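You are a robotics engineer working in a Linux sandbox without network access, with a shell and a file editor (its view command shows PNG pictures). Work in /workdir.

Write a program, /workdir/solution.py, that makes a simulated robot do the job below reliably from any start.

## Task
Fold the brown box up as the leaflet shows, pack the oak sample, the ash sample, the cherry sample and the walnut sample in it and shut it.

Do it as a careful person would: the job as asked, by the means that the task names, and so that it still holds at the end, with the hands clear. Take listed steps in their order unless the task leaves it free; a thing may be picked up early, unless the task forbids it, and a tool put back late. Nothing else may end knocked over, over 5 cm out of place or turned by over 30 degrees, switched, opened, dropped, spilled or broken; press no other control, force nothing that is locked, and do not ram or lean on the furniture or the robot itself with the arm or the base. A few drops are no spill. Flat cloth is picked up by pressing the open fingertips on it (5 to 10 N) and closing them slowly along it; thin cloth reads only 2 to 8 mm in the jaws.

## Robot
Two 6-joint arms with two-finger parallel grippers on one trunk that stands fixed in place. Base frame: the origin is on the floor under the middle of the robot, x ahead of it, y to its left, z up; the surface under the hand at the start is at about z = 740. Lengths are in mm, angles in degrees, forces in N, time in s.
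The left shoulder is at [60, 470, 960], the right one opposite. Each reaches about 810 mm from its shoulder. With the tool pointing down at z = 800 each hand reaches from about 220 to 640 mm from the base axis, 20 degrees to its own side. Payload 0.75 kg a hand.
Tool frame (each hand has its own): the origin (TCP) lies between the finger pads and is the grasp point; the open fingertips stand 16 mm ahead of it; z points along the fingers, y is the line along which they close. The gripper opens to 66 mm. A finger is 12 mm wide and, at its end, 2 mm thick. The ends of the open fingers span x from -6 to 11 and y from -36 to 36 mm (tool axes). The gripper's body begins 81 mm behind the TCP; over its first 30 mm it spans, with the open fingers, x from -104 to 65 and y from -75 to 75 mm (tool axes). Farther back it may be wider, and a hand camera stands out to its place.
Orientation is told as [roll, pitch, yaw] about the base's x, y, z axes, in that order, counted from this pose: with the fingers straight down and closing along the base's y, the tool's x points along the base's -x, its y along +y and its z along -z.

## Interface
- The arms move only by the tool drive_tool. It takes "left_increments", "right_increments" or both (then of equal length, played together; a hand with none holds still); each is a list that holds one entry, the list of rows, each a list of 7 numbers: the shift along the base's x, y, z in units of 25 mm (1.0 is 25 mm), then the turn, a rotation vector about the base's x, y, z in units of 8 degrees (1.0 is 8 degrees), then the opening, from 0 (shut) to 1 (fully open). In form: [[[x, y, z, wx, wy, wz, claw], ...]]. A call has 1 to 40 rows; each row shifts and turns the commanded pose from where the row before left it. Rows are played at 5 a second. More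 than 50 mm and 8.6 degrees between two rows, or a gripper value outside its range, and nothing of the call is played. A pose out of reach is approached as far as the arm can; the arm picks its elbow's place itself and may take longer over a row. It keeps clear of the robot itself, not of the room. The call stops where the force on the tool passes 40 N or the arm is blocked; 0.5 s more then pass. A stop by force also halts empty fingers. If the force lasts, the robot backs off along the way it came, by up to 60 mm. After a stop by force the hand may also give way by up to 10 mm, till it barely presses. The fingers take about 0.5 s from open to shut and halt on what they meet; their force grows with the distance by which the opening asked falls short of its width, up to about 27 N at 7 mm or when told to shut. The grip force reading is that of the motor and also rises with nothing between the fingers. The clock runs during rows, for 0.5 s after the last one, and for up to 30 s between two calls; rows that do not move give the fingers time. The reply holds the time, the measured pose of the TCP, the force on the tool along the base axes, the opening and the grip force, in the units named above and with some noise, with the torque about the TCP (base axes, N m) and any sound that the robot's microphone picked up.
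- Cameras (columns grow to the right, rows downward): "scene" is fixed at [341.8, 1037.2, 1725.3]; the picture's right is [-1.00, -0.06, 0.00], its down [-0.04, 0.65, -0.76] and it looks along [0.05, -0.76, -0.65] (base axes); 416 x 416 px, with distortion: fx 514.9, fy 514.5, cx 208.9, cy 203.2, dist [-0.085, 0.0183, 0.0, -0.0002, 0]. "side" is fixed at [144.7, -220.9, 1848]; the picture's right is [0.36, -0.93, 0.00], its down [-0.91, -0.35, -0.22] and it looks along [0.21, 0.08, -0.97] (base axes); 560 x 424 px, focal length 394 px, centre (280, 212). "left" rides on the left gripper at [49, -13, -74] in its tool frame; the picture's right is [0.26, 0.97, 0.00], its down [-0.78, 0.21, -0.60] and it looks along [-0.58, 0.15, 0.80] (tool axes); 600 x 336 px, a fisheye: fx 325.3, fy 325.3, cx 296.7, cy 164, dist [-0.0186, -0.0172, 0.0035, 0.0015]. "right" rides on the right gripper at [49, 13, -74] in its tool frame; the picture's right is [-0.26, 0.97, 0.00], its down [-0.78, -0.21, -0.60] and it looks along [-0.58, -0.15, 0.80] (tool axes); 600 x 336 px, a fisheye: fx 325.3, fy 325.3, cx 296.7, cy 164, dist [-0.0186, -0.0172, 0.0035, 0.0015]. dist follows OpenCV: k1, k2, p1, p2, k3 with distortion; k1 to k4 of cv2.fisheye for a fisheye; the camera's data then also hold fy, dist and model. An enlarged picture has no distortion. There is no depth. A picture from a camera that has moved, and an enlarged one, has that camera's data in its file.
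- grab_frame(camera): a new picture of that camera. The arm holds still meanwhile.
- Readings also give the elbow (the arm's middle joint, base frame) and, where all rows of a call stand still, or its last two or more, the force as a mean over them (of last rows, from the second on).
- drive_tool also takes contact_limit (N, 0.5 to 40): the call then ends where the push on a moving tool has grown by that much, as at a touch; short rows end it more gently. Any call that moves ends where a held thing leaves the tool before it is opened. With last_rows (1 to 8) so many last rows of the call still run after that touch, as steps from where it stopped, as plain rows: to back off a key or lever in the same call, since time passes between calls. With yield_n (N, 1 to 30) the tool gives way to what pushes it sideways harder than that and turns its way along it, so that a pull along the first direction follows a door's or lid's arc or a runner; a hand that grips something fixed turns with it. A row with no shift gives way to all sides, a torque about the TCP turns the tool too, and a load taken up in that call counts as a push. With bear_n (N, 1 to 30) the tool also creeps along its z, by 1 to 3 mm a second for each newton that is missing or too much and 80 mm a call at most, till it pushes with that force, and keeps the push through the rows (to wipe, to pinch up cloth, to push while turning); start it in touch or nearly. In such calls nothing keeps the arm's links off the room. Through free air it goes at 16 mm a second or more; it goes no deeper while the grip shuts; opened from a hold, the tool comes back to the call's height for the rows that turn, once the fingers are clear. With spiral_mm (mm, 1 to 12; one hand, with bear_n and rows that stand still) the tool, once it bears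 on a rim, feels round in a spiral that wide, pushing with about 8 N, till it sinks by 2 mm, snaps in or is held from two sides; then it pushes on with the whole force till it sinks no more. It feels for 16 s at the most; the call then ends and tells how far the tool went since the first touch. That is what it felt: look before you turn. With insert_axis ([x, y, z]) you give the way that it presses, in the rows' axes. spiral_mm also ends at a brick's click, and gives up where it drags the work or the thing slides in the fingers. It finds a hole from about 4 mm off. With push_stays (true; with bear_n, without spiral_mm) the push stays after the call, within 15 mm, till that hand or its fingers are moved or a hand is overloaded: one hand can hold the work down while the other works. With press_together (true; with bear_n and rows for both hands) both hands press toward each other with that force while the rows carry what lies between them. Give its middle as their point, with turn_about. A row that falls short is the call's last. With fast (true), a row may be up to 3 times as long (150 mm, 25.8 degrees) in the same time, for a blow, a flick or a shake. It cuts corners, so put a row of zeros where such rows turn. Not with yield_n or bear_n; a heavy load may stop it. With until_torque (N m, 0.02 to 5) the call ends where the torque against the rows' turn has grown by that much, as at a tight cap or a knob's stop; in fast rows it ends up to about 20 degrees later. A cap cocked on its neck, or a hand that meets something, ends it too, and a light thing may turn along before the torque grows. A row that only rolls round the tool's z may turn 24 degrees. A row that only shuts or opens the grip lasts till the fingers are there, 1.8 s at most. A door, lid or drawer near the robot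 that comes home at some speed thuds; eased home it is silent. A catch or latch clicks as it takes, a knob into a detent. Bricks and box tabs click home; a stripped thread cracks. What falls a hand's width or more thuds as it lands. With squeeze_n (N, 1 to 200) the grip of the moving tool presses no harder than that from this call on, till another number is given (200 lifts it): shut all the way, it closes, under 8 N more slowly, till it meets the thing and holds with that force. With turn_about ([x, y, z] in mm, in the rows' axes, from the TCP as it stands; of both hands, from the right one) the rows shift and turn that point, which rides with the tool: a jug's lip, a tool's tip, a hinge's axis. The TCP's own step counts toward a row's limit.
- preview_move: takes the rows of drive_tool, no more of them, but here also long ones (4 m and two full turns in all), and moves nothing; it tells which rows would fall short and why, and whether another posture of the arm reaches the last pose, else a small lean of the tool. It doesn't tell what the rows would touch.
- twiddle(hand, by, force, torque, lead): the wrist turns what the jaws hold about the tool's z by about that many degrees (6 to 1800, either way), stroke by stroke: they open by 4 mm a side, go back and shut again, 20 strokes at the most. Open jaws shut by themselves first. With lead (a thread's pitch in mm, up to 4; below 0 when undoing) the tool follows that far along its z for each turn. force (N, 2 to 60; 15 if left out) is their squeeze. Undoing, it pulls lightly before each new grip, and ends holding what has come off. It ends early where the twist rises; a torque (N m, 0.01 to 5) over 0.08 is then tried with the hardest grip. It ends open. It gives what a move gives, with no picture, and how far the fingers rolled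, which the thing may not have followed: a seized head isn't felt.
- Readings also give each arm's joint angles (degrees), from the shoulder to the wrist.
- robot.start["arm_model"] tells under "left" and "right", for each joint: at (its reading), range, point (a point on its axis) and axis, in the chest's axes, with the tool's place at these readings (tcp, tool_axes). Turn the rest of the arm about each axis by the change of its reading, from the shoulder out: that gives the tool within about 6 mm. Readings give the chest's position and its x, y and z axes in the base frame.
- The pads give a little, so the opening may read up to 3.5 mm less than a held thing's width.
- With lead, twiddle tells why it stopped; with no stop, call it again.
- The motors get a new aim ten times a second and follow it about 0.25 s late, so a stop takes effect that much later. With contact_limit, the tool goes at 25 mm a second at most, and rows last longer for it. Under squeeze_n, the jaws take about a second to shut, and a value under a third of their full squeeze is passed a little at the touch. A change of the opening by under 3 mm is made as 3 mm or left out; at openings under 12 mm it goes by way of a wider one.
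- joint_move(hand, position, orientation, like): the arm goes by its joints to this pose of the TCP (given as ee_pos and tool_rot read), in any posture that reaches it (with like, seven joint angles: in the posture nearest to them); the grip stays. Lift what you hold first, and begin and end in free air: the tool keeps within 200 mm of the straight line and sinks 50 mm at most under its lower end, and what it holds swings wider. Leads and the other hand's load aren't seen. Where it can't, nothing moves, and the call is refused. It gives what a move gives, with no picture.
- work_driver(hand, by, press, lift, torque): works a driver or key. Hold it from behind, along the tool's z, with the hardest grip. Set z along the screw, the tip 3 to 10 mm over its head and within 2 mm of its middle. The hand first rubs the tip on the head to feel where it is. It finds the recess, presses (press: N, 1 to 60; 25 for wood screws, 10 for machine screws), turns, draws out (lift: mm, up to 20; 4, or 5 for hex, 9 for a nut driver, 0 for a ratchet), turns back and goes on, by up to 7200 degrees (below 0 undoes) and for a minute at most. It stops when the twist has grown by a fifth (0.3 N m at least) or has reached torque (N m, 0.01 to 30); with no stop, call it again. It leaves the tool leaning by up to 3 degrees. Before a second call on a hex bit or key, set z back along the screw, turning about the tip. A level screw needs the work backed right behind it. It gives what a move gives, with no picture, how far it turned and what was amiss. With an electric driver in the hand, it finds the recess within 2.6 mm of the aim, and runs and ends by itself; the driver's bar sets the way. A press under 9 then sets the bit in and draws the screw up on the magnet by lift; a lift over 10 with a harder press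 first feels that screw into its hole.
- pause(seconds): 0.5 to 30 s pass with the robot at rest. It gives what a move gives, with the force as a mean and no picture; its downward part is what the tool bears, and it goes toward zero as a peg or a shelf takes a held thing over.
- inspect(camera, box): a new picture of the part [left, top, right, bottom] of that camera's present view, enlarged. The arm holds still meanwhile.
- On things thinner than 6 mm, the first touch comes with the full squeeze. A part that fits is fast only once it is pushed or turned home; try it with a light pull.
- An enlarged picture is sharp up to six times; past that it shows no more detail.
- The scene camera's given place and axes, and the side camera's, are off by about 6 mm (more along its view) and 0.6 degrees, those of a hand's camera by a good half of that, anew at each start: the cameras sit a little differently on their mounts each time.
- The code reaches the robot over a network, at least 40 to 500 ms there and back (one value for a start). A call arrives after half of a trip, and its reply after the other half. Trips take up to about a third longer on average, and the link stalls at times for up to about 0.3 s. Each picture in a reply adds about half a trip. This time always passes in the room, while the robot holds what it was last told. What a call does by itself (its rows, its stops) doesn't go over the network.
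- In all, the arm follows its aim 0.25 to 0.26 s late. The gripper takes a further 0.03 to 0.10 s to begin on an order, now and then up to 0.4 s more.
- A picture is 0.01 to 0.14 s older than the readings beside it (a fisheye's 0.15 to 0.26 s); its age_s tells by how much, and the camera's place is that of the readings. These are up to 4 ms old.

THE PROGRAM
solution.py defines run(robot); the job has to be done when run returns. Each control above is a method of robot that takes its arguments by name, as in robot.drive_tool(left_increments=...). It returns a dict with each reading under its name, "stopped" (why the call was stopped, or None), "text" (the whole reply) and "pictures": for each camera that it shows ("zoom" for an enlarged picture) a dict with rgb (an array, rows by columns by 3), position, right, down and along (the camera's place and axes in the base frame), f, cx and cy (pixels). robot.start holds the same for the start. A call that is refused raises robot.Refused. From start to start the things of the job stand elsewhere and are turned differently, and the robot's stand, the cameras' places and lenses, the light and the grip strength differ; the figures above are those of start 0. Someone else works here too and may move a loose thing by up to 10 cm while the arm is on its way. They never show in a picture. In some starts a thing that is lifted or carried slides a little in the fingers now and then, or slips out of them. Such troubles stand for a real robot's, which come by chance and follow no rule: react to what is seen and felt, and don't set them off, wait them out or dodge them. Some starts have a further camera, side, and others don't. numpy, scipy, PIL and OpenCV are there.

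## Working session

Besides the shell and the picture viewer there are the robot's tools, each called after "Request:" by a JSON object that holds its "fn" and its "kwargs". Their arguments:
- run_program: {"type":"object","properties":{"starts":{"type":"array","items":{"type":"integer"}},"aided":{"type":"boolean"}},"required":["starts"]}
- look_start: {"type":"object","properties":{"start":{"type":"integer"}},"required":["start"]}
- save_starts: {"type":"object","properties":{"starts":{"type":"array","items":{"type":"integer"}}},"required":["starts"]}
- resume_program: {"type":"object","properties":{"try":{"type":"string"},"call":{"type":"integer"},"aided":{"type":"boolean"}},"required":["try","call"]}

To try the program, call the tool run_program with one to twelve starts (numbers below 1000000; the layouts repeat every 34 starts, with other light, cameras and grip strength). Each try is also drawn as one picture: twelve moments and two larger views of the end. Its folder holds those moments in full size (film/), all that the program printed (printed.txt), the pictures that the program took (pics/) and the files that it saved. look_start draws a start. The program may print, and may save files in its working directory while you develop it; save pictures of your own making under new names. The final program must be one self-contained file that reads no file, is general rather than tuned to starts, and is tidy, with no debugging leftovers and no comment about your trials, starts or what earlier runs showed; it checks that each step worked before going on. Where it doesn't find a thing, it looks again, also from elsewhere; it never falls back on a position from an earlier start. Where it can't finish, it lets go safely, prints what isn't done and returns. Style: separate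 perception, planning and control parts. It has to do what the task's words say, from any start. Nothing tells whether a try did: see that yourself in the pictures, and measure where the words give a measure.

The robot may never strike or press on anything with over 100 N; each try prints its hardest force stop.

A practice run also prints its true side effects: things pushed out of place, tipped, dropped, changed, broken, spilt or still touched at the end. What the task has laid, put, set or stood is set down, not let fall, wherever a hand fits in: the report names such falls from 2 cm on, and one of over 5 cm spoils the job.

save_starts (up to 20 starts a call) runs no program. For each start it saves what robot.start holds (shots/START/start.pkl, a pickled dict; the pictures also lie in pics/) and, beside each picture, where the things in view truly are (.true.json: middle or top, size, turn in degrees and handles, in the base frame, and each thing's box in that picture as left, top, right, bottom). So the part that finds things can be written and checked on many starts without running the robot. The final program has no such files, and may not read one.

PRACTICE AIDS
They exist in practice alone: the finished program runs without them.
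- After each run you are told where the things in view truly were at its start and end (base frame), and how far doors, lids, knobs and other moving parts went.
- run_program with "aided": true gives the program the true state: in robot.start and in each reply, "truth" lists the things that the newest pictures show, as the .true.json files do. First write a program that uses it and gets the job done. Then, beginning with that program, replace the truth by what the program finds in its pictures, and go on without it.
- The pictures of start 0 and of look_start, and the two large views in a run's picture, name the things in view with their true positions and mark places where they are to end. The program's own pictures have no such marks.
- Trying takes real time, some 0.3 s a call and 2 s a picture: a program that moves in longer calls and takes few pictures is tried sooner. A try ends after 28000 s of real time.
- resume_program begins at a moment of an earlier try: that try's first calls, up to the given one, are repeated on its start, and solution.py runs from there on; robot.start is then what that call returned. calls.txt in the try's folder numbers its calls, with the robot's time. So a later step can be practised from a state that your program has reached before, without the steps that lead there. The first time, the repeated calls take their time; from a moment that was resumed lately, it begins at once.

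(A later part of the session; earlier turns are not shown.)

```bash
cd /workdir; ls; wc -l src/*.py
```

```text
__pycache__
curl.sh
dry.sh
exp
exp_bak_1400
last.sh
log.sh
pics
runs
shots
show.sh
show2.sh
solution.py
solution_run74.py
src
src_bak_1600
src_bak_run58
src_bak_run59
src_bak_run65
src_bak_run73
src_bak_run74
src_bak_run77
src_bak_run85
start0
sum.sh
tr.sh
   22 src/00_head.py
  179 src/10_geometry.py
  316 src/20_vision.py
  108 src/30_samples.py
  413 src/40_planning.py
  192 src/50_control.py
  751 src/60_job.py
 1981 total
```

```bash
cd /workdir; cat src/60_job.py | sed -n 1,420p
```

```text
# ======================================================================================
# The job
# ======================================================================================

class Scout:
    """Moves the cameras about and keeps track of the box and the samples."""

    def __init__(self, rig):
        self.rig, self.survey = rig, rig.survey
        self.cameras = [name for name in ("scene", "side") if name in rig.robot.start["pictures"]]
        self.samples, self.chart, self.fixed = {}, None, None
        self.overviews = 0

    def arm_at(self, point):
        return self.rig.arms["left" if point[1] > 0 else "right"]

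    @property
    def fore(self):
        """The arm at the box's front."""
        return self.arm_at(-self.survey.box.R[:, 1])

    @property
    def aft(self):
        """The arm at the box's lid."""
        return self.arm_at(self.survey.box.R[:, 1])

    def look_at(self, points, distance, **turns):
        """Each hand takes a picture of the point on its side."""
        goals = {}
        for point in points:
            arm = self.arm_at(point)
            height = clearance(self.survey.box, self.survey.angles, point, point, 30) - 30
            goals[arm] = viewing(point, facing(arm.hand, point, **turns), distance + height)
        self.rig.travel(goals)
        return [self.rig.look(arm.hand) for arm in goals]

    def overview(self):
        """Pictures of both ends of the table, from other places each time, and from the fixed cameras."""
        views, aside = [], (0, 60, -60)[self.overviews % 3]
        self.overviews += 1
        for x, y, lean in ((540, 330 + aside, 0), (400, 480 - aside / 2, -15)):
            views += self.look_at([vec(x, y, TABLE_Z), vec(x, -y, TABLE_Z)], 330, lean=lean)
        return views + [self.rig.look(name) for name in self.cameras]

    def ends(self):
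        """Points near the two ends of the box, one for each hand to look at."""
        ends = sorted(self.survey.box @ [(0, 220, 0), (0, -110, 0)], key=lambda point: -point[1])
        return [np.clip(ends[0], (340, 150, 0), (400, 300, 1e3)), np.clip(ends[1], (340, -300, 0), (400, -150, 1e3))]

    def explore(self):
        """Finds the blank and the samples, and learns from the blank how far the arms' readings are off."""
        self.survey.forget()
        views = [self.rig.look(name) for name in self.cameras] + self.look_at(self.ends(), 300, lean=-15)
        self.survey.unsettle(25, 5, find_blank(views))
        misfits = sum(not self.survey.absorb(view) for view in views)
        for distance, lean, tilt, spin in ((260, 0, -20, -75), (260, 0, 20, 75), (280, -25, -25, 0)):
            for view in self.look_at(self.ends(), distance, lean=lean, tilt=tilt, spin=spin):
                misfits += not self.survey.absorb(view) or self.survey.missing(view) > ASKEW
                views.append(view)
        if misfits > 2:
            raise Trouble("the pictures of the blank do not agree")
        chart = Chart(views + self.overview(), self.survey)
        blocks = chart.blocks()
        if len(blocks) < 4:
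            raise Trouble("not all samples are to be seen")
        self.chart, self.samples = chart, chart.named(blocks[:4])
        movable = chart.covered(work_zone(self.survey.box, self.survey.box)[:-1] + self.outlines())
        bare = cv2.morphologyEx(np.uint8(chart.bare), cv2.MORPH_CLOSE, np.ones((5, 5))) > 0
        self.fixed = ~bare & (chart.room(movable) > 20)

    def outlines(self, but=None):
        return [pose @ SAMPLE_CORNERS for name, pose in self.samples.items() if name != but]

    def check_box(self, arm):
        """Makes sure that the box has not been moved, from where the hand is. Gives the picture."""
        view, survey = self.rig.look(arm.hand), self.survey
        if survey.missing(view) > ASKEW and distance(survey.seek([view, self.rig.look("scene")], survey.angles), survey.box) > 25:
            raise Trouble("the box has moved")
        return view

    def see_box(self, arm, surely=False):
        """Measures the box's place anew, from where the hand is. Gives the picture.

        From close by, too little of the outline may show; then the last place stands, unless it is needed surely.
        """
        view = self.check_box(arm)
        if not self.survey.follow(view) and surely:
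            raise Trouble("the box is not where it was")
        return view

    def find_box(self):
        """Measures the box's place with both hands, also where it has moved far or a part has sprung back."""
        survey = self.survey
        shapes = LID_SHAPES if "back" in survey.angles else FRONT_SHAPES if 13 < survey.angles.get("front", 0) < 80 else []
        for lean in (-10, -22):
            views = self.look_at(self.ends(), 280, lean=lean)
            if shapes or max(survey.missing(view) for view in views) > ASKEW:
                survey.relocate(views + [self.rig.look("scene")], shapes)
            survey.unsettle(10, 3)
            if sum(survey.absorb(view) for view in views):
                return
        raise Trouble("the box is not to be seen")

    def stand_over(self):
        """Brings the fore hand's camera over the box, and the other hand away."""
        self.rig.travel({self.aft: standing_by(self.aft.hand)})
        self.rig.travel({self.fore: viewing(vec(0, 0, 0), upright(-Y), 300).placed(self.survey.box)})

    def look_inside(self):
        """Poses of the samples in the box."""
        self.stand_over()
        view = self.see_box(self.fore)
        return samples_in_box(view, self.survey.camera(view), self.survey.box)

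    def search(self):
        """Looks all over the table for the samples that are not packed yet."""
        blocks = Chart(self.overview(), self.survey).blocks(0.55)
        gaps = [[np.linalg.norm(block.p - pose.p) for block in blocks] for pose in self.samples.values()]
        names = list(self.samples)
        for i, j in zip(*linear_sum_assignment(np.square(gaps))):
            self.samples[names[i]] = blocks[j]

    def see_sample(self, name):
        """Hovers over a sample and measures its pose. Gives the arm that did."""
        for _ in range(4):
            guess = self.samples[name]
            arm = self.arm_at(guess.p)
            self.rig.travel({arm: sample_view(arm.hand, guess)})
            view = self.rig.look(arm.hand)
            others = [pose for other, pose in self.samples.items() if other != name]
            blocks = [block for block in Chart([view], self.survey).blocks(0.5)
                      if all(np.linalg.norm(block.p - other.p) > 35 for other in others)]
            block = min(blocks, key=lambda block: np.linalg.norm(block.p - guess.p), default=None)
            pose = block and np.linalg.norm(block.p - guess.p) < 160 and fit_sample(view, self.survey.camera(view), block)
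            if not pose:
                self.search()
                continue
            self.samples[name] = pose
            if np.linalg.norm(pose.p - guess.p) < 25 and abs(wrap(2 * (pose.yaw - guess.yaw))) < 50:
                return arm
        raise Trouble(f"the {name} sample is not to be seen")


class Packer:
    """Handles the samples."""

    SLOTS = [(x, y, CARD) for x in (31, -31) for y in (46, -32)]

    def __init__(self, rig, scout):
        self.rig, self.scout, self.survey = rig, scout, rig.survey
        self.filled, self.fallen = [], False

    def is_on(self, pose, slot, within):
        return np.linalg.norm(self.survey.box @ slot - pose.p) < within

    def slide(self, arm, name):
        """Slides a sample to where the hand can take it."""
        rig, scout, box = self.rig, self.scout, self.survey.box
        blocked = scout.fixed | scout.chart.covered(scout.outlines(name) + work_zone(box, box)[:-1])
        aims = slide_into_reach(scout.chart, arm.hand, scout.samples[name], blocked)
        rig.travel({arm: aims[0].copy(push=(0, 0, 0), shift=15 * Z)}, 60)
        rig.move(arm, aims[0].copy(push=aims[0].push * Z))
        rig.play({arm: aims}, rest=2)
        rig.lift(arm, 40)
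        scout.samples[name] = scout.samples[name].shifted(aims[-1].tool.p - aims[0].tool.p)

    def reach_for(self, name):
        """Hovers over a sample, having slid it into reach if need be. Gives the arm and its grip."""
        for _ in range(4):
            arm = self.scout.see_sample(name)
            aim = gripping_aim(arm.hand, self.scout.samples[name])
            if aim:
                return arm, aim
            self.slide(arm, name)
        raise Trouble(f"the {name} sample does not come into reach")

    def reach_in(self, name):
        """The arm and its grip for a sample that has fallen into the box, or None if there is none."""
        scout = self.scout
        for pose in scout.look_inside():
            if not any(self.is_on(pose, slot, 20) for slot in self.filled):
                aim = gripping_aim(scout.fore.hand, pose, NARROW)
                if not aim:
                    raise Trouble(f"the {name} sample has fallen where it cannot be gripped")
                scout.samples[name] = pose
                return scout.fore, aim
        self.rig.travel({scout.fore: standing_by(scout.fore.hand)})
        return None

    def take(self, name):
        """Grips a sample. Gives the arm."""
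        rig = self.rig
        for _ in range(4):
            arm, aim = self.fallen and self.reach_in(name) or self.reach_for(name)
            rig.travel({arm: aim.copy(shift=80 * Z)}, 80)
            rig.move(arm, aim.copy(shift=24 * Z), speed=1.5)
            rig.settle(arm)
            rig.move(arm, aim)
            if arm.astray < 8:
                rig.grip(arm, 0, squeeze_n=200)
                if arm.loaded:
                    return arm
                rig.grip(arm, OPENING)
            rig.lift(arm, 40)
        raise Trouble(f"the {name} sample cannot be gripped")

    def set_down(self, arm, aim):
        rig = self.rig
        rig.settle(arm, carrying=True)
        rig.move(arm, aim.copy(opening=0, shift=4 * Z), aim.copy(opening=0, push=-5 * Z), speed=0.7, carrying=True)
        if arm.astray > 12:
            raise Trouble("something is in the sample's way")
        if not arm.loaded:
            raise Slipped("a sample slipped from the fingers")
        rig.grip(arm, NARROW)
        rig.lift(arm, 55)

    def put(self, arm, name, place):
        """Sets the held sample down on the table."""
        aim = gripping_aim(arm.hand, place, 0)
        self.rig.travel({arm: aim.copy(shift=30 * Z)}, 38, carrying=True)
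        self.set_down(arm, aim)
        self.scout.samples[name] = place

    def shift(self, name, carry):
        """Takes a sample and has it carried somewhere. If that fails, the sample goes back to where it was."""
        for _ in range(4):
            arm = self.take(name)
            try:
                self.rig.move(arm, arm.aim.copy(shift=30 * Z), carrying=True, rest=0)
                return carry(arm, name)
            except Slipped:
                tool, survey = arm.tool, self.survey
                self.fallen = bool(survey.angles) and clearance(survey.box, survey.angles, tool.p, tool.p, 0) > 0
                if not self.fallen:
                    self.scout.samples[name] = on_table(*tool.p[:2], tool.yaw)
                self.rig.grip(arm, NARROW)
            except Trouble:
                if arm.loaded:
                    self.put(arm, name, self.scout.samples[name])
                raise
        raise Trouble(f"the {name} sample keeps slipping")

    def make_room(self):
        """Brings all samples within reach and out of the blank's way."""
        scout, chart, box = self.scout, self.scout.chart, self.survey.box
        zone = chart.covered(work_zone(box, working_place(box)))

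        def park(arm, name):
            taken = scout.fixed | zone | chart.covered(scout.outlines(name))
            self.put(arm, name, parking_place(chart, arm.hand, scout.samples[name], taken))

        for name in scout.samples:
            if not gripping_aim(scout.arm_at(scout.samples[name].p).hand, scout.samples[name]):
                self.reach_for(name)
            if chart.room(zone)[chart.covered([scout.samples[name] @ SAMPLE_CORNERS])].min() < 28:
                self.shift(name, park)

    def stow(self, arm, name):
        """Carries the held sample into the box and sets it down on the free place nearest to that arm's end."""
        rig, box = self.rig, self.survey.box
        end = np.sign((box.inverse() @ SHOULDER[arm.hand])[1])
        slot = max((slot for slot in self.SLOTS if slot not in self.filled), key=lambda slot: end * slot[1])
        aim = fingertip(slot + 8 * Z, leaning(upright(end * Y), end * Y, GRIP_LEAN), 0).placed(box)
        height = clearance(box, self.survey.angles, arm.tool.p, box @ slot, 85)
        entry = [aim.copy(shift=box.R @ vec(0, 170, height - 11))] if end > 0 else []
        entry.append(aim.copy(shift=70 * Z))
        rig.travel({arm: entry[0]}, 80, carrying=True)
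        self.scout.check_box(arm)
        rig.move(arm, *entry[1:], aim.copy(shift=28 * Z), carrying=True)
        self.set_down(arm, aim)
        self.filled.append(slot)
        self.fallen = False
        del self.scout.samples[name]
        rig.move(arm, *[aim.copy(opening=OPENING) for aim in reversed(entry)], speed=1.5)
        rig.travel({arm: standing_by(arm.hand)})

    def pack(self, name):
        if name in self.scout.samples:
            self.shift(name, self.stow)

    def count(self):
        """Counts the samples in the box. One that is not there after all is looked for on the table and packed."""
        scout = self.scout
        inside = scout.look_inside()
        if len(inside) < len(self.SLOTS):
            self.filled = [slot for slot in self.SLOTS if any(self.is_on(pose, slot, 30) for pose in inside)]
            blocks = Chart(scout.overview(), self.survey).blocks()[:len(self.SLOTS) - len(inside)]
            scout.samples = {f"{word} stray": block for word, block in zip(("first", "second", "third", "fourth"), blocks)}
            for name in list(scout.samples):
                self.pack(name)
            if len(inside) + len(blocks) < len(self.SLOTS):
                print(f"Only {len(inside) + len(blocks)} samples are to be seen, though each was set down in the box.")


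class Folder:
    """Folds the box. The fore hand works at its front, the aft hand at its lid; one holds while the other folds."""

    def __init__(self, rig, scout):
        self.rig, self.scout, self.survey = rig, scout, rig.survey
        self.angles, self.laid_out = self.survey.angles, False

    @property
    def fore(self):
        return self.scout.fore

    @property
    def aft(self):
        return self.scout.aft

    def move(self, arm, *aims, **options):
        """Like the rig's, with the aims in the box's frame."""
        self.rig.move(arm, *[aim.placed(self.survey.box) for aim in aims], **options)

    def travel(self, arm, aim):
        self.rig.travel({arm: aim.placed(self.survey.box)})

    def withdraw(self, arm, *by):
        free = arm.aim.copy(push=(0, 0, 0))
        self.rig.move(arm, free, free.copy(shift=self.survey.box.R @ by), speed=1.5, rest=0)

    def hold(self, arm, aim, most=33):
        """Presses the box down on the table, unless the hand does so already, with at most this reading of force."""
        if not arm.pushing or distance(arm.aim.tool, aim.placed(self.survey.box).tool) > 20:
            other = self.fore if arm is self.aft else self.aft
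            if other.pushing:
                self.rig.travel({other: standing_by(other.hand)})
            self.travel(arm, aim.copy(push=(0, 0, 0), shift=75 * Z))
            self.scout.check_box(arm)
            self.move(arm, aim.copy(push=(0, 0, 0), shift=22 * Z), speed=1.5)
            arm.anchor()
            self.move(arm, aim.copy(push=(0, 0, 0), shift=3 * Z))
            self.rig.settle(arm)
            if arm.astray > 11:
                raise Trouble("something is in the holding hand's way")
            self.move(arm, aim)
        self.rig.ease(arm, most)

    def hold_floor(self, most=33):
        self.hold(self.aft, pressing(vec(0, 72, 0), Y, 42, 20), most)

    def hold_roll(self):
        self.hold(self.fore, pressing(vec(0, -88, WALL), -Y, 45, 15))

    def confirm(self, name, seen, least):
        """A crease has to keep at least this angle once it is let go."""
        if seen < least:
            self.angles[name] = seen
            raise Trouble(f"the {name} stays at only {seen} degrees")

    def drag(self, frames):
        """Drags the box through these frames with a fingertip of each hand."""
        rig = self.rig
        ways = {self.fore: dragging_aims(self.fore.hand, frames, (-30,) if self.angles else (-80, -50)),
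                self.aft: dragging_aims(self.aft.hand, frames, (270, 230, 200))}
        rig.travel({arm: aims[0].copy(push=(0, 0, 0), shift=12 * Z) for arm, aims in ways.items()})
        rig.play({arm: straight(arm.aim, [aims[0].copy(push=aims[0].push * Z)]) for arm, aims in ways.items()})
        rig.play(ways, rest=2)
        rig.play({arm: straight(arm.aim, [arm.aim.copy(push=(0, 0, 0), shift=up * Z) for up in (0, 15)]) for arm in ways})

    def tow(self, frames):
        """Takes the box through these frames by its locked front."""
        rig, arm, grip = self.rig, self.fore, pinching_aim(30, 0, 0)
        self.travel(arm, grip.copy(opening=40, shift=45 * Z))
        self.move(arm, grip.copy(opening=40), grip, squeeze_n=200)
        rig.play({arm: [grip.placed(frame) for frame in frames]}, rest=2)
        rig.grip(arm, 40)
        rig.lift(arm, 45)

    def in_place(self, slack):
        """Whether the box is at the working place, with so many millimetres more of slack."""
        box = self.survey.box
        place = working_place(box)
        return np.linalg.norm(box.p - place.p) < 8 + slack and abs(wrap(box.yaw - place.yaw)) < 2.5 + slack / 4

    def lay_out(self, slack=0):
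        """Brings the box to the working place, aiming beyond that as far as it has been seen to lag."""
        last, gain = None, 1.0
        for tries in range(slack, slack + 8):
            self.scout.find_box()
            if self.in_place(tries):
                self.laid_out = True
                return
            box = self.survey.box
            place = working_place(box)
            way = vec(*(place.p - box.p)[:2], 3 * wrap(place.yaw - box.yaw))
            if last is not None:
                gain = np.clip(gain / max(1 - way @ last / (last @ last), 0.3), 1, 1 + 50 / np.linalg.norm(way))
            last = way
            frames = [between(box, place, gain * t) for t in (0, *eased(2.1 + gain * distance(box, place) / 13))]
            (self.tow if self.angles.get("front", 0) > 80 else self.drag)(frames)
            self.survey.unsettle(10, 3, place)
        raise Trouble("the box does not come to its place")

    def nip(self, arm, fold, top, firm=None):
        """Gets a flat panel off the table: pinches it between its crease and its edge and rolls the hand.

        Beyond the firm angle the pinch is light, which makes the nearer of two close creases give.
        """
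        rig, level = self.rig, -3.5

        def roll(start, end, inward, **options):
            self.move(arm, *[fold.nip(angle, max(arm.width + 2, fold.width), press=press, inward=inward).copy(opening=shut)
                             for angle in np.linspace(start, end, 7)], rest=2, **options)

        self.travel(arm, fold.nip(level, fold.span, lift=40, out=7))
        for squeeze in (13, 16, 12, 18):
            self.scout.see_box(arm)
            self.move(arm, fold.nip(level, fold.span, lift=4, out=7))
            rig.settle(arm)
            self.move(arm, fold.nip(level, fold.span, out=7, press=6),
                      fold.nip(level, fold.span, out=-1, press=6, inward=6), speed=0.6)
            press, shut = np.clip(41 - np.linalg.norm(arm.force), 14, 22), fold.width - 10
            self.move(arm, fold.nip(level, fold.span, press=press, inward=8), rest=0)
            rig.grip(arm, shut, rest=0, squeeze_n=squeeze)
            roll(level, firm or top, 8, speed=0.3)
            if firm:
                roll(firm, top, 4.5, speed=0.9, squeeze_n=7)
```

```bash
cd /workdir; cat src/60_job.py | sed -n 420,751p
```

```text
                roll(firm, top, 4.5, speed=0.9, squeeze_n=7)
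            held = arm.width > fold.width - 4
            self.move(arm, fold.nip(top, OPENING, press=6), fold.nip(top / 2, OPENING, press=6),
                      fold.nip(0, OPENING, press=3), fold.nip(0, OPENING, lift=2), rest=0)
            if held:
                return
            self.move(arm, fold.nip(0, OPENING, lift=40, out=7))
        raise Trouble(f"the {fold.name} does not come off the table")

    def sweep(self, arm, fold, top, dwell):
        """Gets a fingertip under a nipped panel and folds it well over, so that it keeps part of the angle."""
        self.move(arm, fold.foot(6), fold.foot(6, 5), fold.foot(-2, 5, 6), speed=0.6)
        self.move(arm, *[fold.behind(angle) for angle in np.linspace(12, top - 18, 16)])
        arm.anchor()
        last = fold.behind(top).placed(self.survey.box)
        for shorts in ((18, 15, 12, 9, 6), (4,), (2,), (0,)):
            self.move(arm, *[fold.behind(top - short) for short in shorts], speed=0.5)
            if (arm.tool.p - last.tool.p) @ unit(last.push) > 2.5:
                break
        self.rig.play({arm: [arm.aim]}, rest=5 * dwell)
        back = 0.6 * top - 12
        self.move(arm, *[fold.behind(angle, effort=max(0, angle - back - 15) / (top - back))
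                         for angle in np.linspace(top, back, 8)], speed=1.3)
        self.rig.lift(arm, 55)

    def fold_up(self, arm, fold, nip, top, dwell, stays):
        """Folds a panel so that it stays at about an angle; twice, if it springs back too far."""
        for _ in range(2):
            if self.angles.get(fold.name, 0) < 25:
                self.nip(arm, fold, nip)
            else:
                self.travel(arm, fold.foot(6).copy(shift=70 * Z))
            self.angles[fold.name] = stays
            self.sweep(arm, fold, top, dwell)
            self.withdraw(arm, *(15 * Z - 65 * fold.outward))
            self.angles[fold.name] = seen = self.survey.crease_angle(self.scout.see_box(arm, True), fold.name)
            if seen >= stays - 5:
                return
        self.confirm(fold.name, seen, stays - 12)

    def fold_ear(self, arm, name, side, end, top):
        self.travel(arm, ear_aim(side, end, -55).copy(shift=55 * Z))
        self.scout.see_box(arm)
        self.move(arm, *[ear_aim(side, end, angle) for angle in np.linspace(-55, top, 14)], speed=0.8, rest=20)
        self.move(arm, *[ear_aim(side, end, angle, 0) for angle in np.linspace(top, 50, 6)],
                  ear_aim(side, end, 50, 0).copy(shift=50 * Z), speed=1.2)
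        self.angles[name] = 0.59 * top
        self.confirm(name, self.survey.ear_angle(self.rig.look(arm.hand), name), 62)

    def raise_side(self, side):
        self.hold_floor()
        self.fold_up(self.fore, side_fold(side, -55), 27, 146, 5, 86)
        self.angles.update({end + TAG[side]: -12 for end in ("front ear", "back ear")})

    def fold_front_ear(self, side):
        self.hold_floor()
        self.fold_ear(self.fore, "front ear" + TAG[side], side, -1, 143 if side > 0 else 136)

    def right_sides(self):
        """Folding the ears has made the sides lean out again."""
        arm = self.fore
        self.hold_floor()
        for fold in (side_fold(-1, -20), side_fold(1, -20)):
            self.travel(arm, fold.behind(66, effort=0).copy(shift=30 * Z))
            self.move(arm, fold.behind(66, effort=0), fold.behind(80, effort=0), fold.behind(93, effort=0.5), speed=0.7, rest=3)
            self.move(arm, fold.behind(70, effort=0), fold.behind(70, effort=0).copy(shift=35 * Z))
            self.confirm(fold.name, self.survey.crease_angle(self.rig.look(arm.hand), fold.name), 72)

    def curl_front(self):
        """Lifts the inner wall and bends the top's outer crease well over, while the front wall stays low."""
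        rig, arm = self.rig, self.fore
        self.hold_floor()
        scoop = [fingertip(vec(0, y, z), at_front(35), OPENING, -Y, push)
                 for y, z, push in ((-204, 6, 0 * Z), (-204, 0, -3 * Z), (-191, 0, 3 * (Y - Z)))]
        if self.angles.get("top", 0) < 20:
            self.nip(arm, Fold("inner wall", vec(0, -148.5, 0), -Y, 48.1, 170, at_front(0), 12), 29, firm=8)
        else:
            self.travel(arm, scoop[0].copy(shift=70 * Z))
        self.angles.update(front=13, top=60, inner=12)
        self.move(arm, *scoop, speed=0.6)
        self.move(arm, scooping_aim(5, 9, 8, 1), scooping_aim(20, 12, 10, 1.5), scooping_aim(36, 13, 10, 1.5), speed=0.6)
        self.move(arm, scooping_aim(22, 8, 6), scooping_aim(12, 4, 4), scooping_aim(10, 4, 4, gap=22))
        rig.lift(arm, 45)
        behind = leading_aim(14, 5, 5, 20, gap=12)
        self.move(arm, behind.copy(shift=45 * Z), behind, squeeze_n=200)
        rig.settle(arm)
        self.move(arm, leading_aim(14, 5, 5, 20, (1, 0)), leading_aim(25, 10, 9, 20, (2.5, 0)),
                  leading_aim(33, 18, 15, 20, (3, -1.5)), leading_aim(36, 30, 20, 30, (2.5, -1.5)), speed=0.5)
        self.move(arm, leading_aim(39, 44, 21, 40, (2, -1.5)), leading_aim(43, 56, 21, 50, (1.5, -2)), speed=0.5)
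        self.move(arm, curling_aim(30, 58, 26, 4), curling_aim(18, 70, 26, 4), speed=0.5)
        self.move(arm, curling_aim(17, 88, 24, 4), speed=0.4)
        self.move(arm, curling_aim(15, 100, 22, 4), speed=0.4, rest=5)
        self.move(arm, curling_aim(15, 75, 16, 1), curling_aim(15, 58, 12, 0, gap=8), speed=0.6)
        rig.lift(arm, 75)
        self.confirm("top", self.survey.crease_angle(rig.look(arm.hand), "top"), 45)

    def pinch_roll(self):
        """Squeezes the inner wall against the front wall, rocking the hand so that the tabs find their slots."""
        rig, arm = self.rig, self.fore
        for _ in range(3):
            self.move(arm, pinching_aim(11, 24, -7), speed=0.7, rest=0, squeeze_n=200)
            self.move(arm, pinching_aim(11, 0, -7), rest=2)
            self.move(arm, pinching_aim(12, 0, 9), speed=0.5, rest=2)
            if arm.width < 11:
                break
        self.move(arm, pinching_aim(12, 0, 8, 15), pinching_aim(11, 0, -7, 19), speed=0.5, rest=4)
        self.move(arm, pinching_aim(11, 0, -7), pinching_aim(11, 18, -7), speed=0.7)
        rig.grip(arm, 35)
        rig.lift(arm, 60)

    def see_front(self):
        """Measures the front wall's angle."""
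        self.travel(self.fore, viewing(vec(0, -110, 30), at_front(0), 210))
        self.angles.update(self.survey.fitting([self.rig.look(self.fore.hand)], FRONT_SHAPES)[0])
        return self.angles["front"]

    def roll_front(self):
        """Raises the front wall and rolls the inner wall over the ears, into the box."""
        rig, arm = self.rig, self.fore
        self.hold_floor(25)
        if self.angles["front"] > 13 and self.see_front() > 80:
            return
        low, self.angles["front"], rig.clicks = self.angles["front"], 45, 0
        first = raising_aim(low, 0, gap=14)
        self.travel(arm, first.copy(shift=vec(0, -25, 80)))
        self.move(arm, first.copy(shift=vec(0, -12, 18)), first.copy(shift=3 * Z))
        rig.settle(arm)
        for angles in ((13, 22, 32, 42), (52, 62), (70, 78), (86,)):
            self.move(arm, *[raising_aim(max(angle, low)) for angle in angles], speed=0.5)
        for way in ((56, 14, 0, 9, 43), (60, 15, 1), (75, 20, 5), (72, 36, 7),
                    (70, 50, 7), (70, 65, 6), (72, 80, 4), (74, 95, 3)):
            self.move(arm, folding_aim(*way), speed=0.5)
        self.pinch_roll()
        self.confirm("front", self.see_front(), 80)

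    def lock_front(self):
        """Presses the roll down until both tabs have clicked into their slots."""
        rig, arm = self.rig, self.fore
        self.hold_floor(25)
        above = fingertip(vec(0, -86.5, 62), upright(-Y), OPENING)
        astride = pinching_aim(14, 50, 0).copy(shift=-10 * Y)
        for again in (False, True, True):
            if again:
                self.travel(arm, astride.copy(shift=56 * Z))
                self.move(arm, astride)
                self.pinch_roll()
            self.travel(arm, above)
            rig.settle(arm)
            for press in (8, 16, 21, 25):
                self.move(arm, above.copy(shift=-9 * Z, push=-press * Z), rest=2)
                if np.linalg.norm(arm.force) > 28:
                    break
            rig.lift(arm, 40)
            if rig.clicks >= 2:
                break
        else:
            self.confirm("front", self.see_front(), 80)
            print("The front stands, but not both of its tabs were heard to click.")
        self.angles.update({name + tag: 89.5 for name in ("side", "front ear") for tag in "+-"})

    def crease_lid(self, fold, top, dwell, stays):
        """Folds a wing or the flap, while the lid still lies on the table."""
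        self.hold(self.fore, pressing(vec(0, 156, 0), -Y, 45, 21).copy(opening=OPENING))
        self.fold_up(self.aft, fold, 24, top, dwell, stays)

    def fold_back_ear(self, side):
        self.hold_roll()
        self.fold_ear(self.aft, "back ear" + TAG[side], side, 1, 143)

    def swing(self, top, flip):
        """Gets two fingertips behind the raised lid and swings it up with the back wall."""
        start, bent = max(self.gape - 16, 6.5), self.angles.get("lid", 0)
        self.travel(self.aft, swinging_aim(start, flip, bent).copy(shift=45 * opening_out(min(start + 8, 90))))
        self.move(self.aft, *[swinging_aim(angle, flip, bent) for angle in np.linspace(start, max(start, 62), 8)], speed=1.2)
        self.move(self.aft, *[swinging_aim(angle, flip, bent) for angle in np.linspace(max(start, 62), top, 14)])

    @property
    def gape(self):
        """How far the lid has come up from the table and over the box."""
        return self.angles.get("back", 0) + self.angles.get("lid", 0)

    def see_lid(self):
        """Measures the lid's angle and the box's place, with both hands off it. Gives the picture from above."""
        self.scout.stand_over()
        views = [self.rig.look(name) for name in (self.fore.hand, *self.scout.cameras)]
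        shapes = self.survey.fitting(views, LID_SHAPES)
        self.angles.update(shapes[len(shapes) // 2])
        return self.scout.see_box(self.fore)

    def lift_lid(self):
        """Lifts the lid by its flap, far enough for it to stay off the table."""
        rig, arm = self.rig, self.aft
        self.travel(arm, lifting_aim(0, 40, 70))
        self.scout.see_box(arm)
        self.move(arm, lifting_aim(0, 40))
        rig.settle(arm)
        rig.grip(arm, 0, squeeze_n=200)
        self.move(arm, *[lifting_aim(angle, 0) for angle in np.linspace(0, 54, 8)], rest=15)
        self.move(arm, *[lifting_aim(angle, 0) for angle in np.linspace(54, 22, 5)], speed=1.3, rest=0)
        self.move(arm, lifting_aim(22, 50), lifting_aim(22, 50, 45))
        self.angles["back"] = 18
        self.confirm("back", self.survey.crease_angle(rig.look(arm.hand), "back", 40), 12)

    def raise_back(self):
        """Folds the back wall up against the ears, with the lid. Let go, they lean back half way."""
        rig, arm = self.rig, self.aft
        rig.travel({arm: lifting_aim(self.gape, 40, 70).placed(self.survey.box)})
        self.hold(self.fore, pressing(vec(0, -45, 0), -Y, 10, 14))
        if self.gape < 12:
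            self.lift_lid()
        self.swing(100, 1)
        rig.robot.pause(seconds=5)
        self.move(arm, *[swinging_aim(angle).copy(push=(0, 0, 0)) for angle in np.linspace(100, 25, 12)],
                  swinging_aim(25).copy(push=(0, 0, 0), shift=45 * opening_out(33)), speed=1.4)
        self.angles["back"] = 35
        self.withdraw(arm, 0, 70, 40)
        self.see_lid()
        self.confirm("back", self.angles["back"], 24)
        rig.travel({self.fore: standing_by(self.fore.hand)})

    def lower_lid(self):
        """Swings the lid over the box until its wings are inside, and keeps it there."""
        bent = self.angles["lid"]
        middle = float(np.clip(95 + bent, 134, 149))
        if self.gape < 140:
            self.hold_roll()
        self.swing(middle, -1)
        self.withdraw(self.fore, 0, -80, 60)
        self.move(self.aft, *[swinging_aim(angle, -1, bent) for angle in np.linspace(middle, 155, 5)], speed=0.7)
        self.angles.update(back=88, lid=67)
        if self.aft.astray > 9:
            raise Trouble("the lid's wings do not go in")

    def tuck_flap(self):
        """Takes the lid over, tucks its flap in behind the front wall and presses it home against a backstop."""
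        rig, aft, fore = self.rig, self.aft, self.fore
        self.travel(fore, tucking_aim(25, 50, gap=25).copy(shift=vec(0, -70, 20)))
        self.move(fore, tucking_aim(25, 50, gap=25), tucking_aim(25, 50, gap=8))
        rig.settle(fore)
        self.move(fore, tucking_aim(25, 50), tucking_aim(22, 56), speed=0.7)
        if fore.astray > 12:
            raise Trouble("the fingers miss the flap")
        self.withdraw(aft, 0, 60, 10)
        self.move(aft, backstop_aim(112, 75), backstop_aim(108, 8), backstop_aim(95, 6), speed=1.3)
        rig.settle(aft)
        self.move(aft, backstop_aim(95, 0, 3), backstop_aim(95, 0, 14), speed=0.7)
        box = self.survey.box
        self.survey.unsettle(0, 0, box.shifted(box.R @ Y * ((box.inverse() @ (aft.tool @ aft.aim.at))[1] - 94.5)))
        self.move(fore, tucking_aim(21, 66), tucking_aim(19.5, 78), tucking_aim(19, 90), speed=0.6)
        fore.anchor()
        self.move(fore, tucking_aim(18, 103), speed=0.6)
        self.move(fore, tucking_aim(13, 101, 26), speed=0.5)
        self.move(fore, tucking_aim(8, 95, 17), speed=0.5)
        self.move(fore, tucking_aim(6, 45, 12), tucking_aim(0, 0, 9).copy(push=-4 * Z), speed=0.6, rest=25)
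        self.move(fore, tucking_aim(0, 0, 9, gap=5), tucking_aim(0, 0, 9, gap=70))
        self.move(aft, backstop_aim(95, 0), backstop_aim(110, 10), backstop_aim(130, 120), speed=1.5)

    def shut(self):
        self.see_lid()
        self.lower_lid()
        self.tuck_flap()
        self.see_lid()
        if self.gape < 172:
            raise Trouble("the lid does not stay shut")

    def check_wings(self):
        """A wing that has not gone in would stick out from under the shut lid."""
        view = self.see_lid()
        for name in ("wing+", "wing-"):
            self.confirm(name, self.survey.crease_angle(view, name), 60)


class Job:
    """The steps in their order, and what is done when one of them fails."""

    def __init__(self, robot):
        self.rig = Rig(robot)
        self.scout = Scout(self.rig)
        self.folder, self.packer = Folder(self.rig, self.scout), Packer(self.rig, self.scout)

    def steps(self):
        folder, sides = self.folder, {"far": 1, "near": -1}
        return [("finding the box and the samples", self.scout.explore),
                ("making room", self.packer.make_room),
                ("laying the blank out", folder.lay_out),
                *[(f"raising the {word} side", partial(folder.raise_side, side)) for word, side in sides.items()],
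                *[(f"folding the {word} front ear", partial(folder.fold_front_ear, side)) for word, side in sides.items()],
                ("righting the sides", folder.right_sides),
                ("curling the inner wall", folder.curl_front),
                ("rolling the front wall over", folder.roll_front),
                ("locking its tabs", folder.lock_front),
                *[(f"folding the {word} wing", partial(folder.crease_lid, wing_fold(side), 172, 4, 99))
                  for word, side in sides.items()],
                ("folding the flap", partial(folder.crease_lid, flap_fold(), 108, 0, 56)),
                *[(f"folding the {word} back ear", partial(folder.fold_back_ear, side)) for word, side in sides.items()],
                ("raising the back wall", folder.raise_back),
                *[(f"packing the {name} sample", partial(self.packer.pack, name)) for name in ("oak", "ash", "cherry", "walnut")],
                ("counting the samples", self.packer.count),
                ("shutting the box", folder.shut),
                ("checking that its wings are in", folder.check_wings)]

    def recover(self, slack):
        """Finds the things anew, and brings the box back if it has left the working place."""
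        self.rig.travel({arm: standing_by(hand) for hand, arm in self.rig.arms.items()})
        if self.folder.laid_out:
            self.folder.lay_out(slack)
        elif self.scout.chart:
            self.scout.find_box()
            self.scout.search()

    def attempt(self, what, step):
        """Tries a step up to three times, also if no sense could be made of a picture. Tells whether it came off."""
        for again, slack in ((False, 12), (True, 12), (True, 3)):
            try:
                if again or self.folder.laid_out and not self.folder.in_place(26):
                    self.recover(slack)
                step()
                return True
            except (Trouble, ValueError) as trouble:
                print(f"While {what}: {trouble}.")
                self.rig.let_go()
        return False


def run(robot):
    job = Job(robot)
    steps = job.steps()
    for index, (what, step) in enumerate(steps):
        if not job.attempt(what, step):
            print("Not done: " + ", ".join(what for what, _ in steps[index:]) + ".")
            return
    print("The box is folded, packed and shut.")
```

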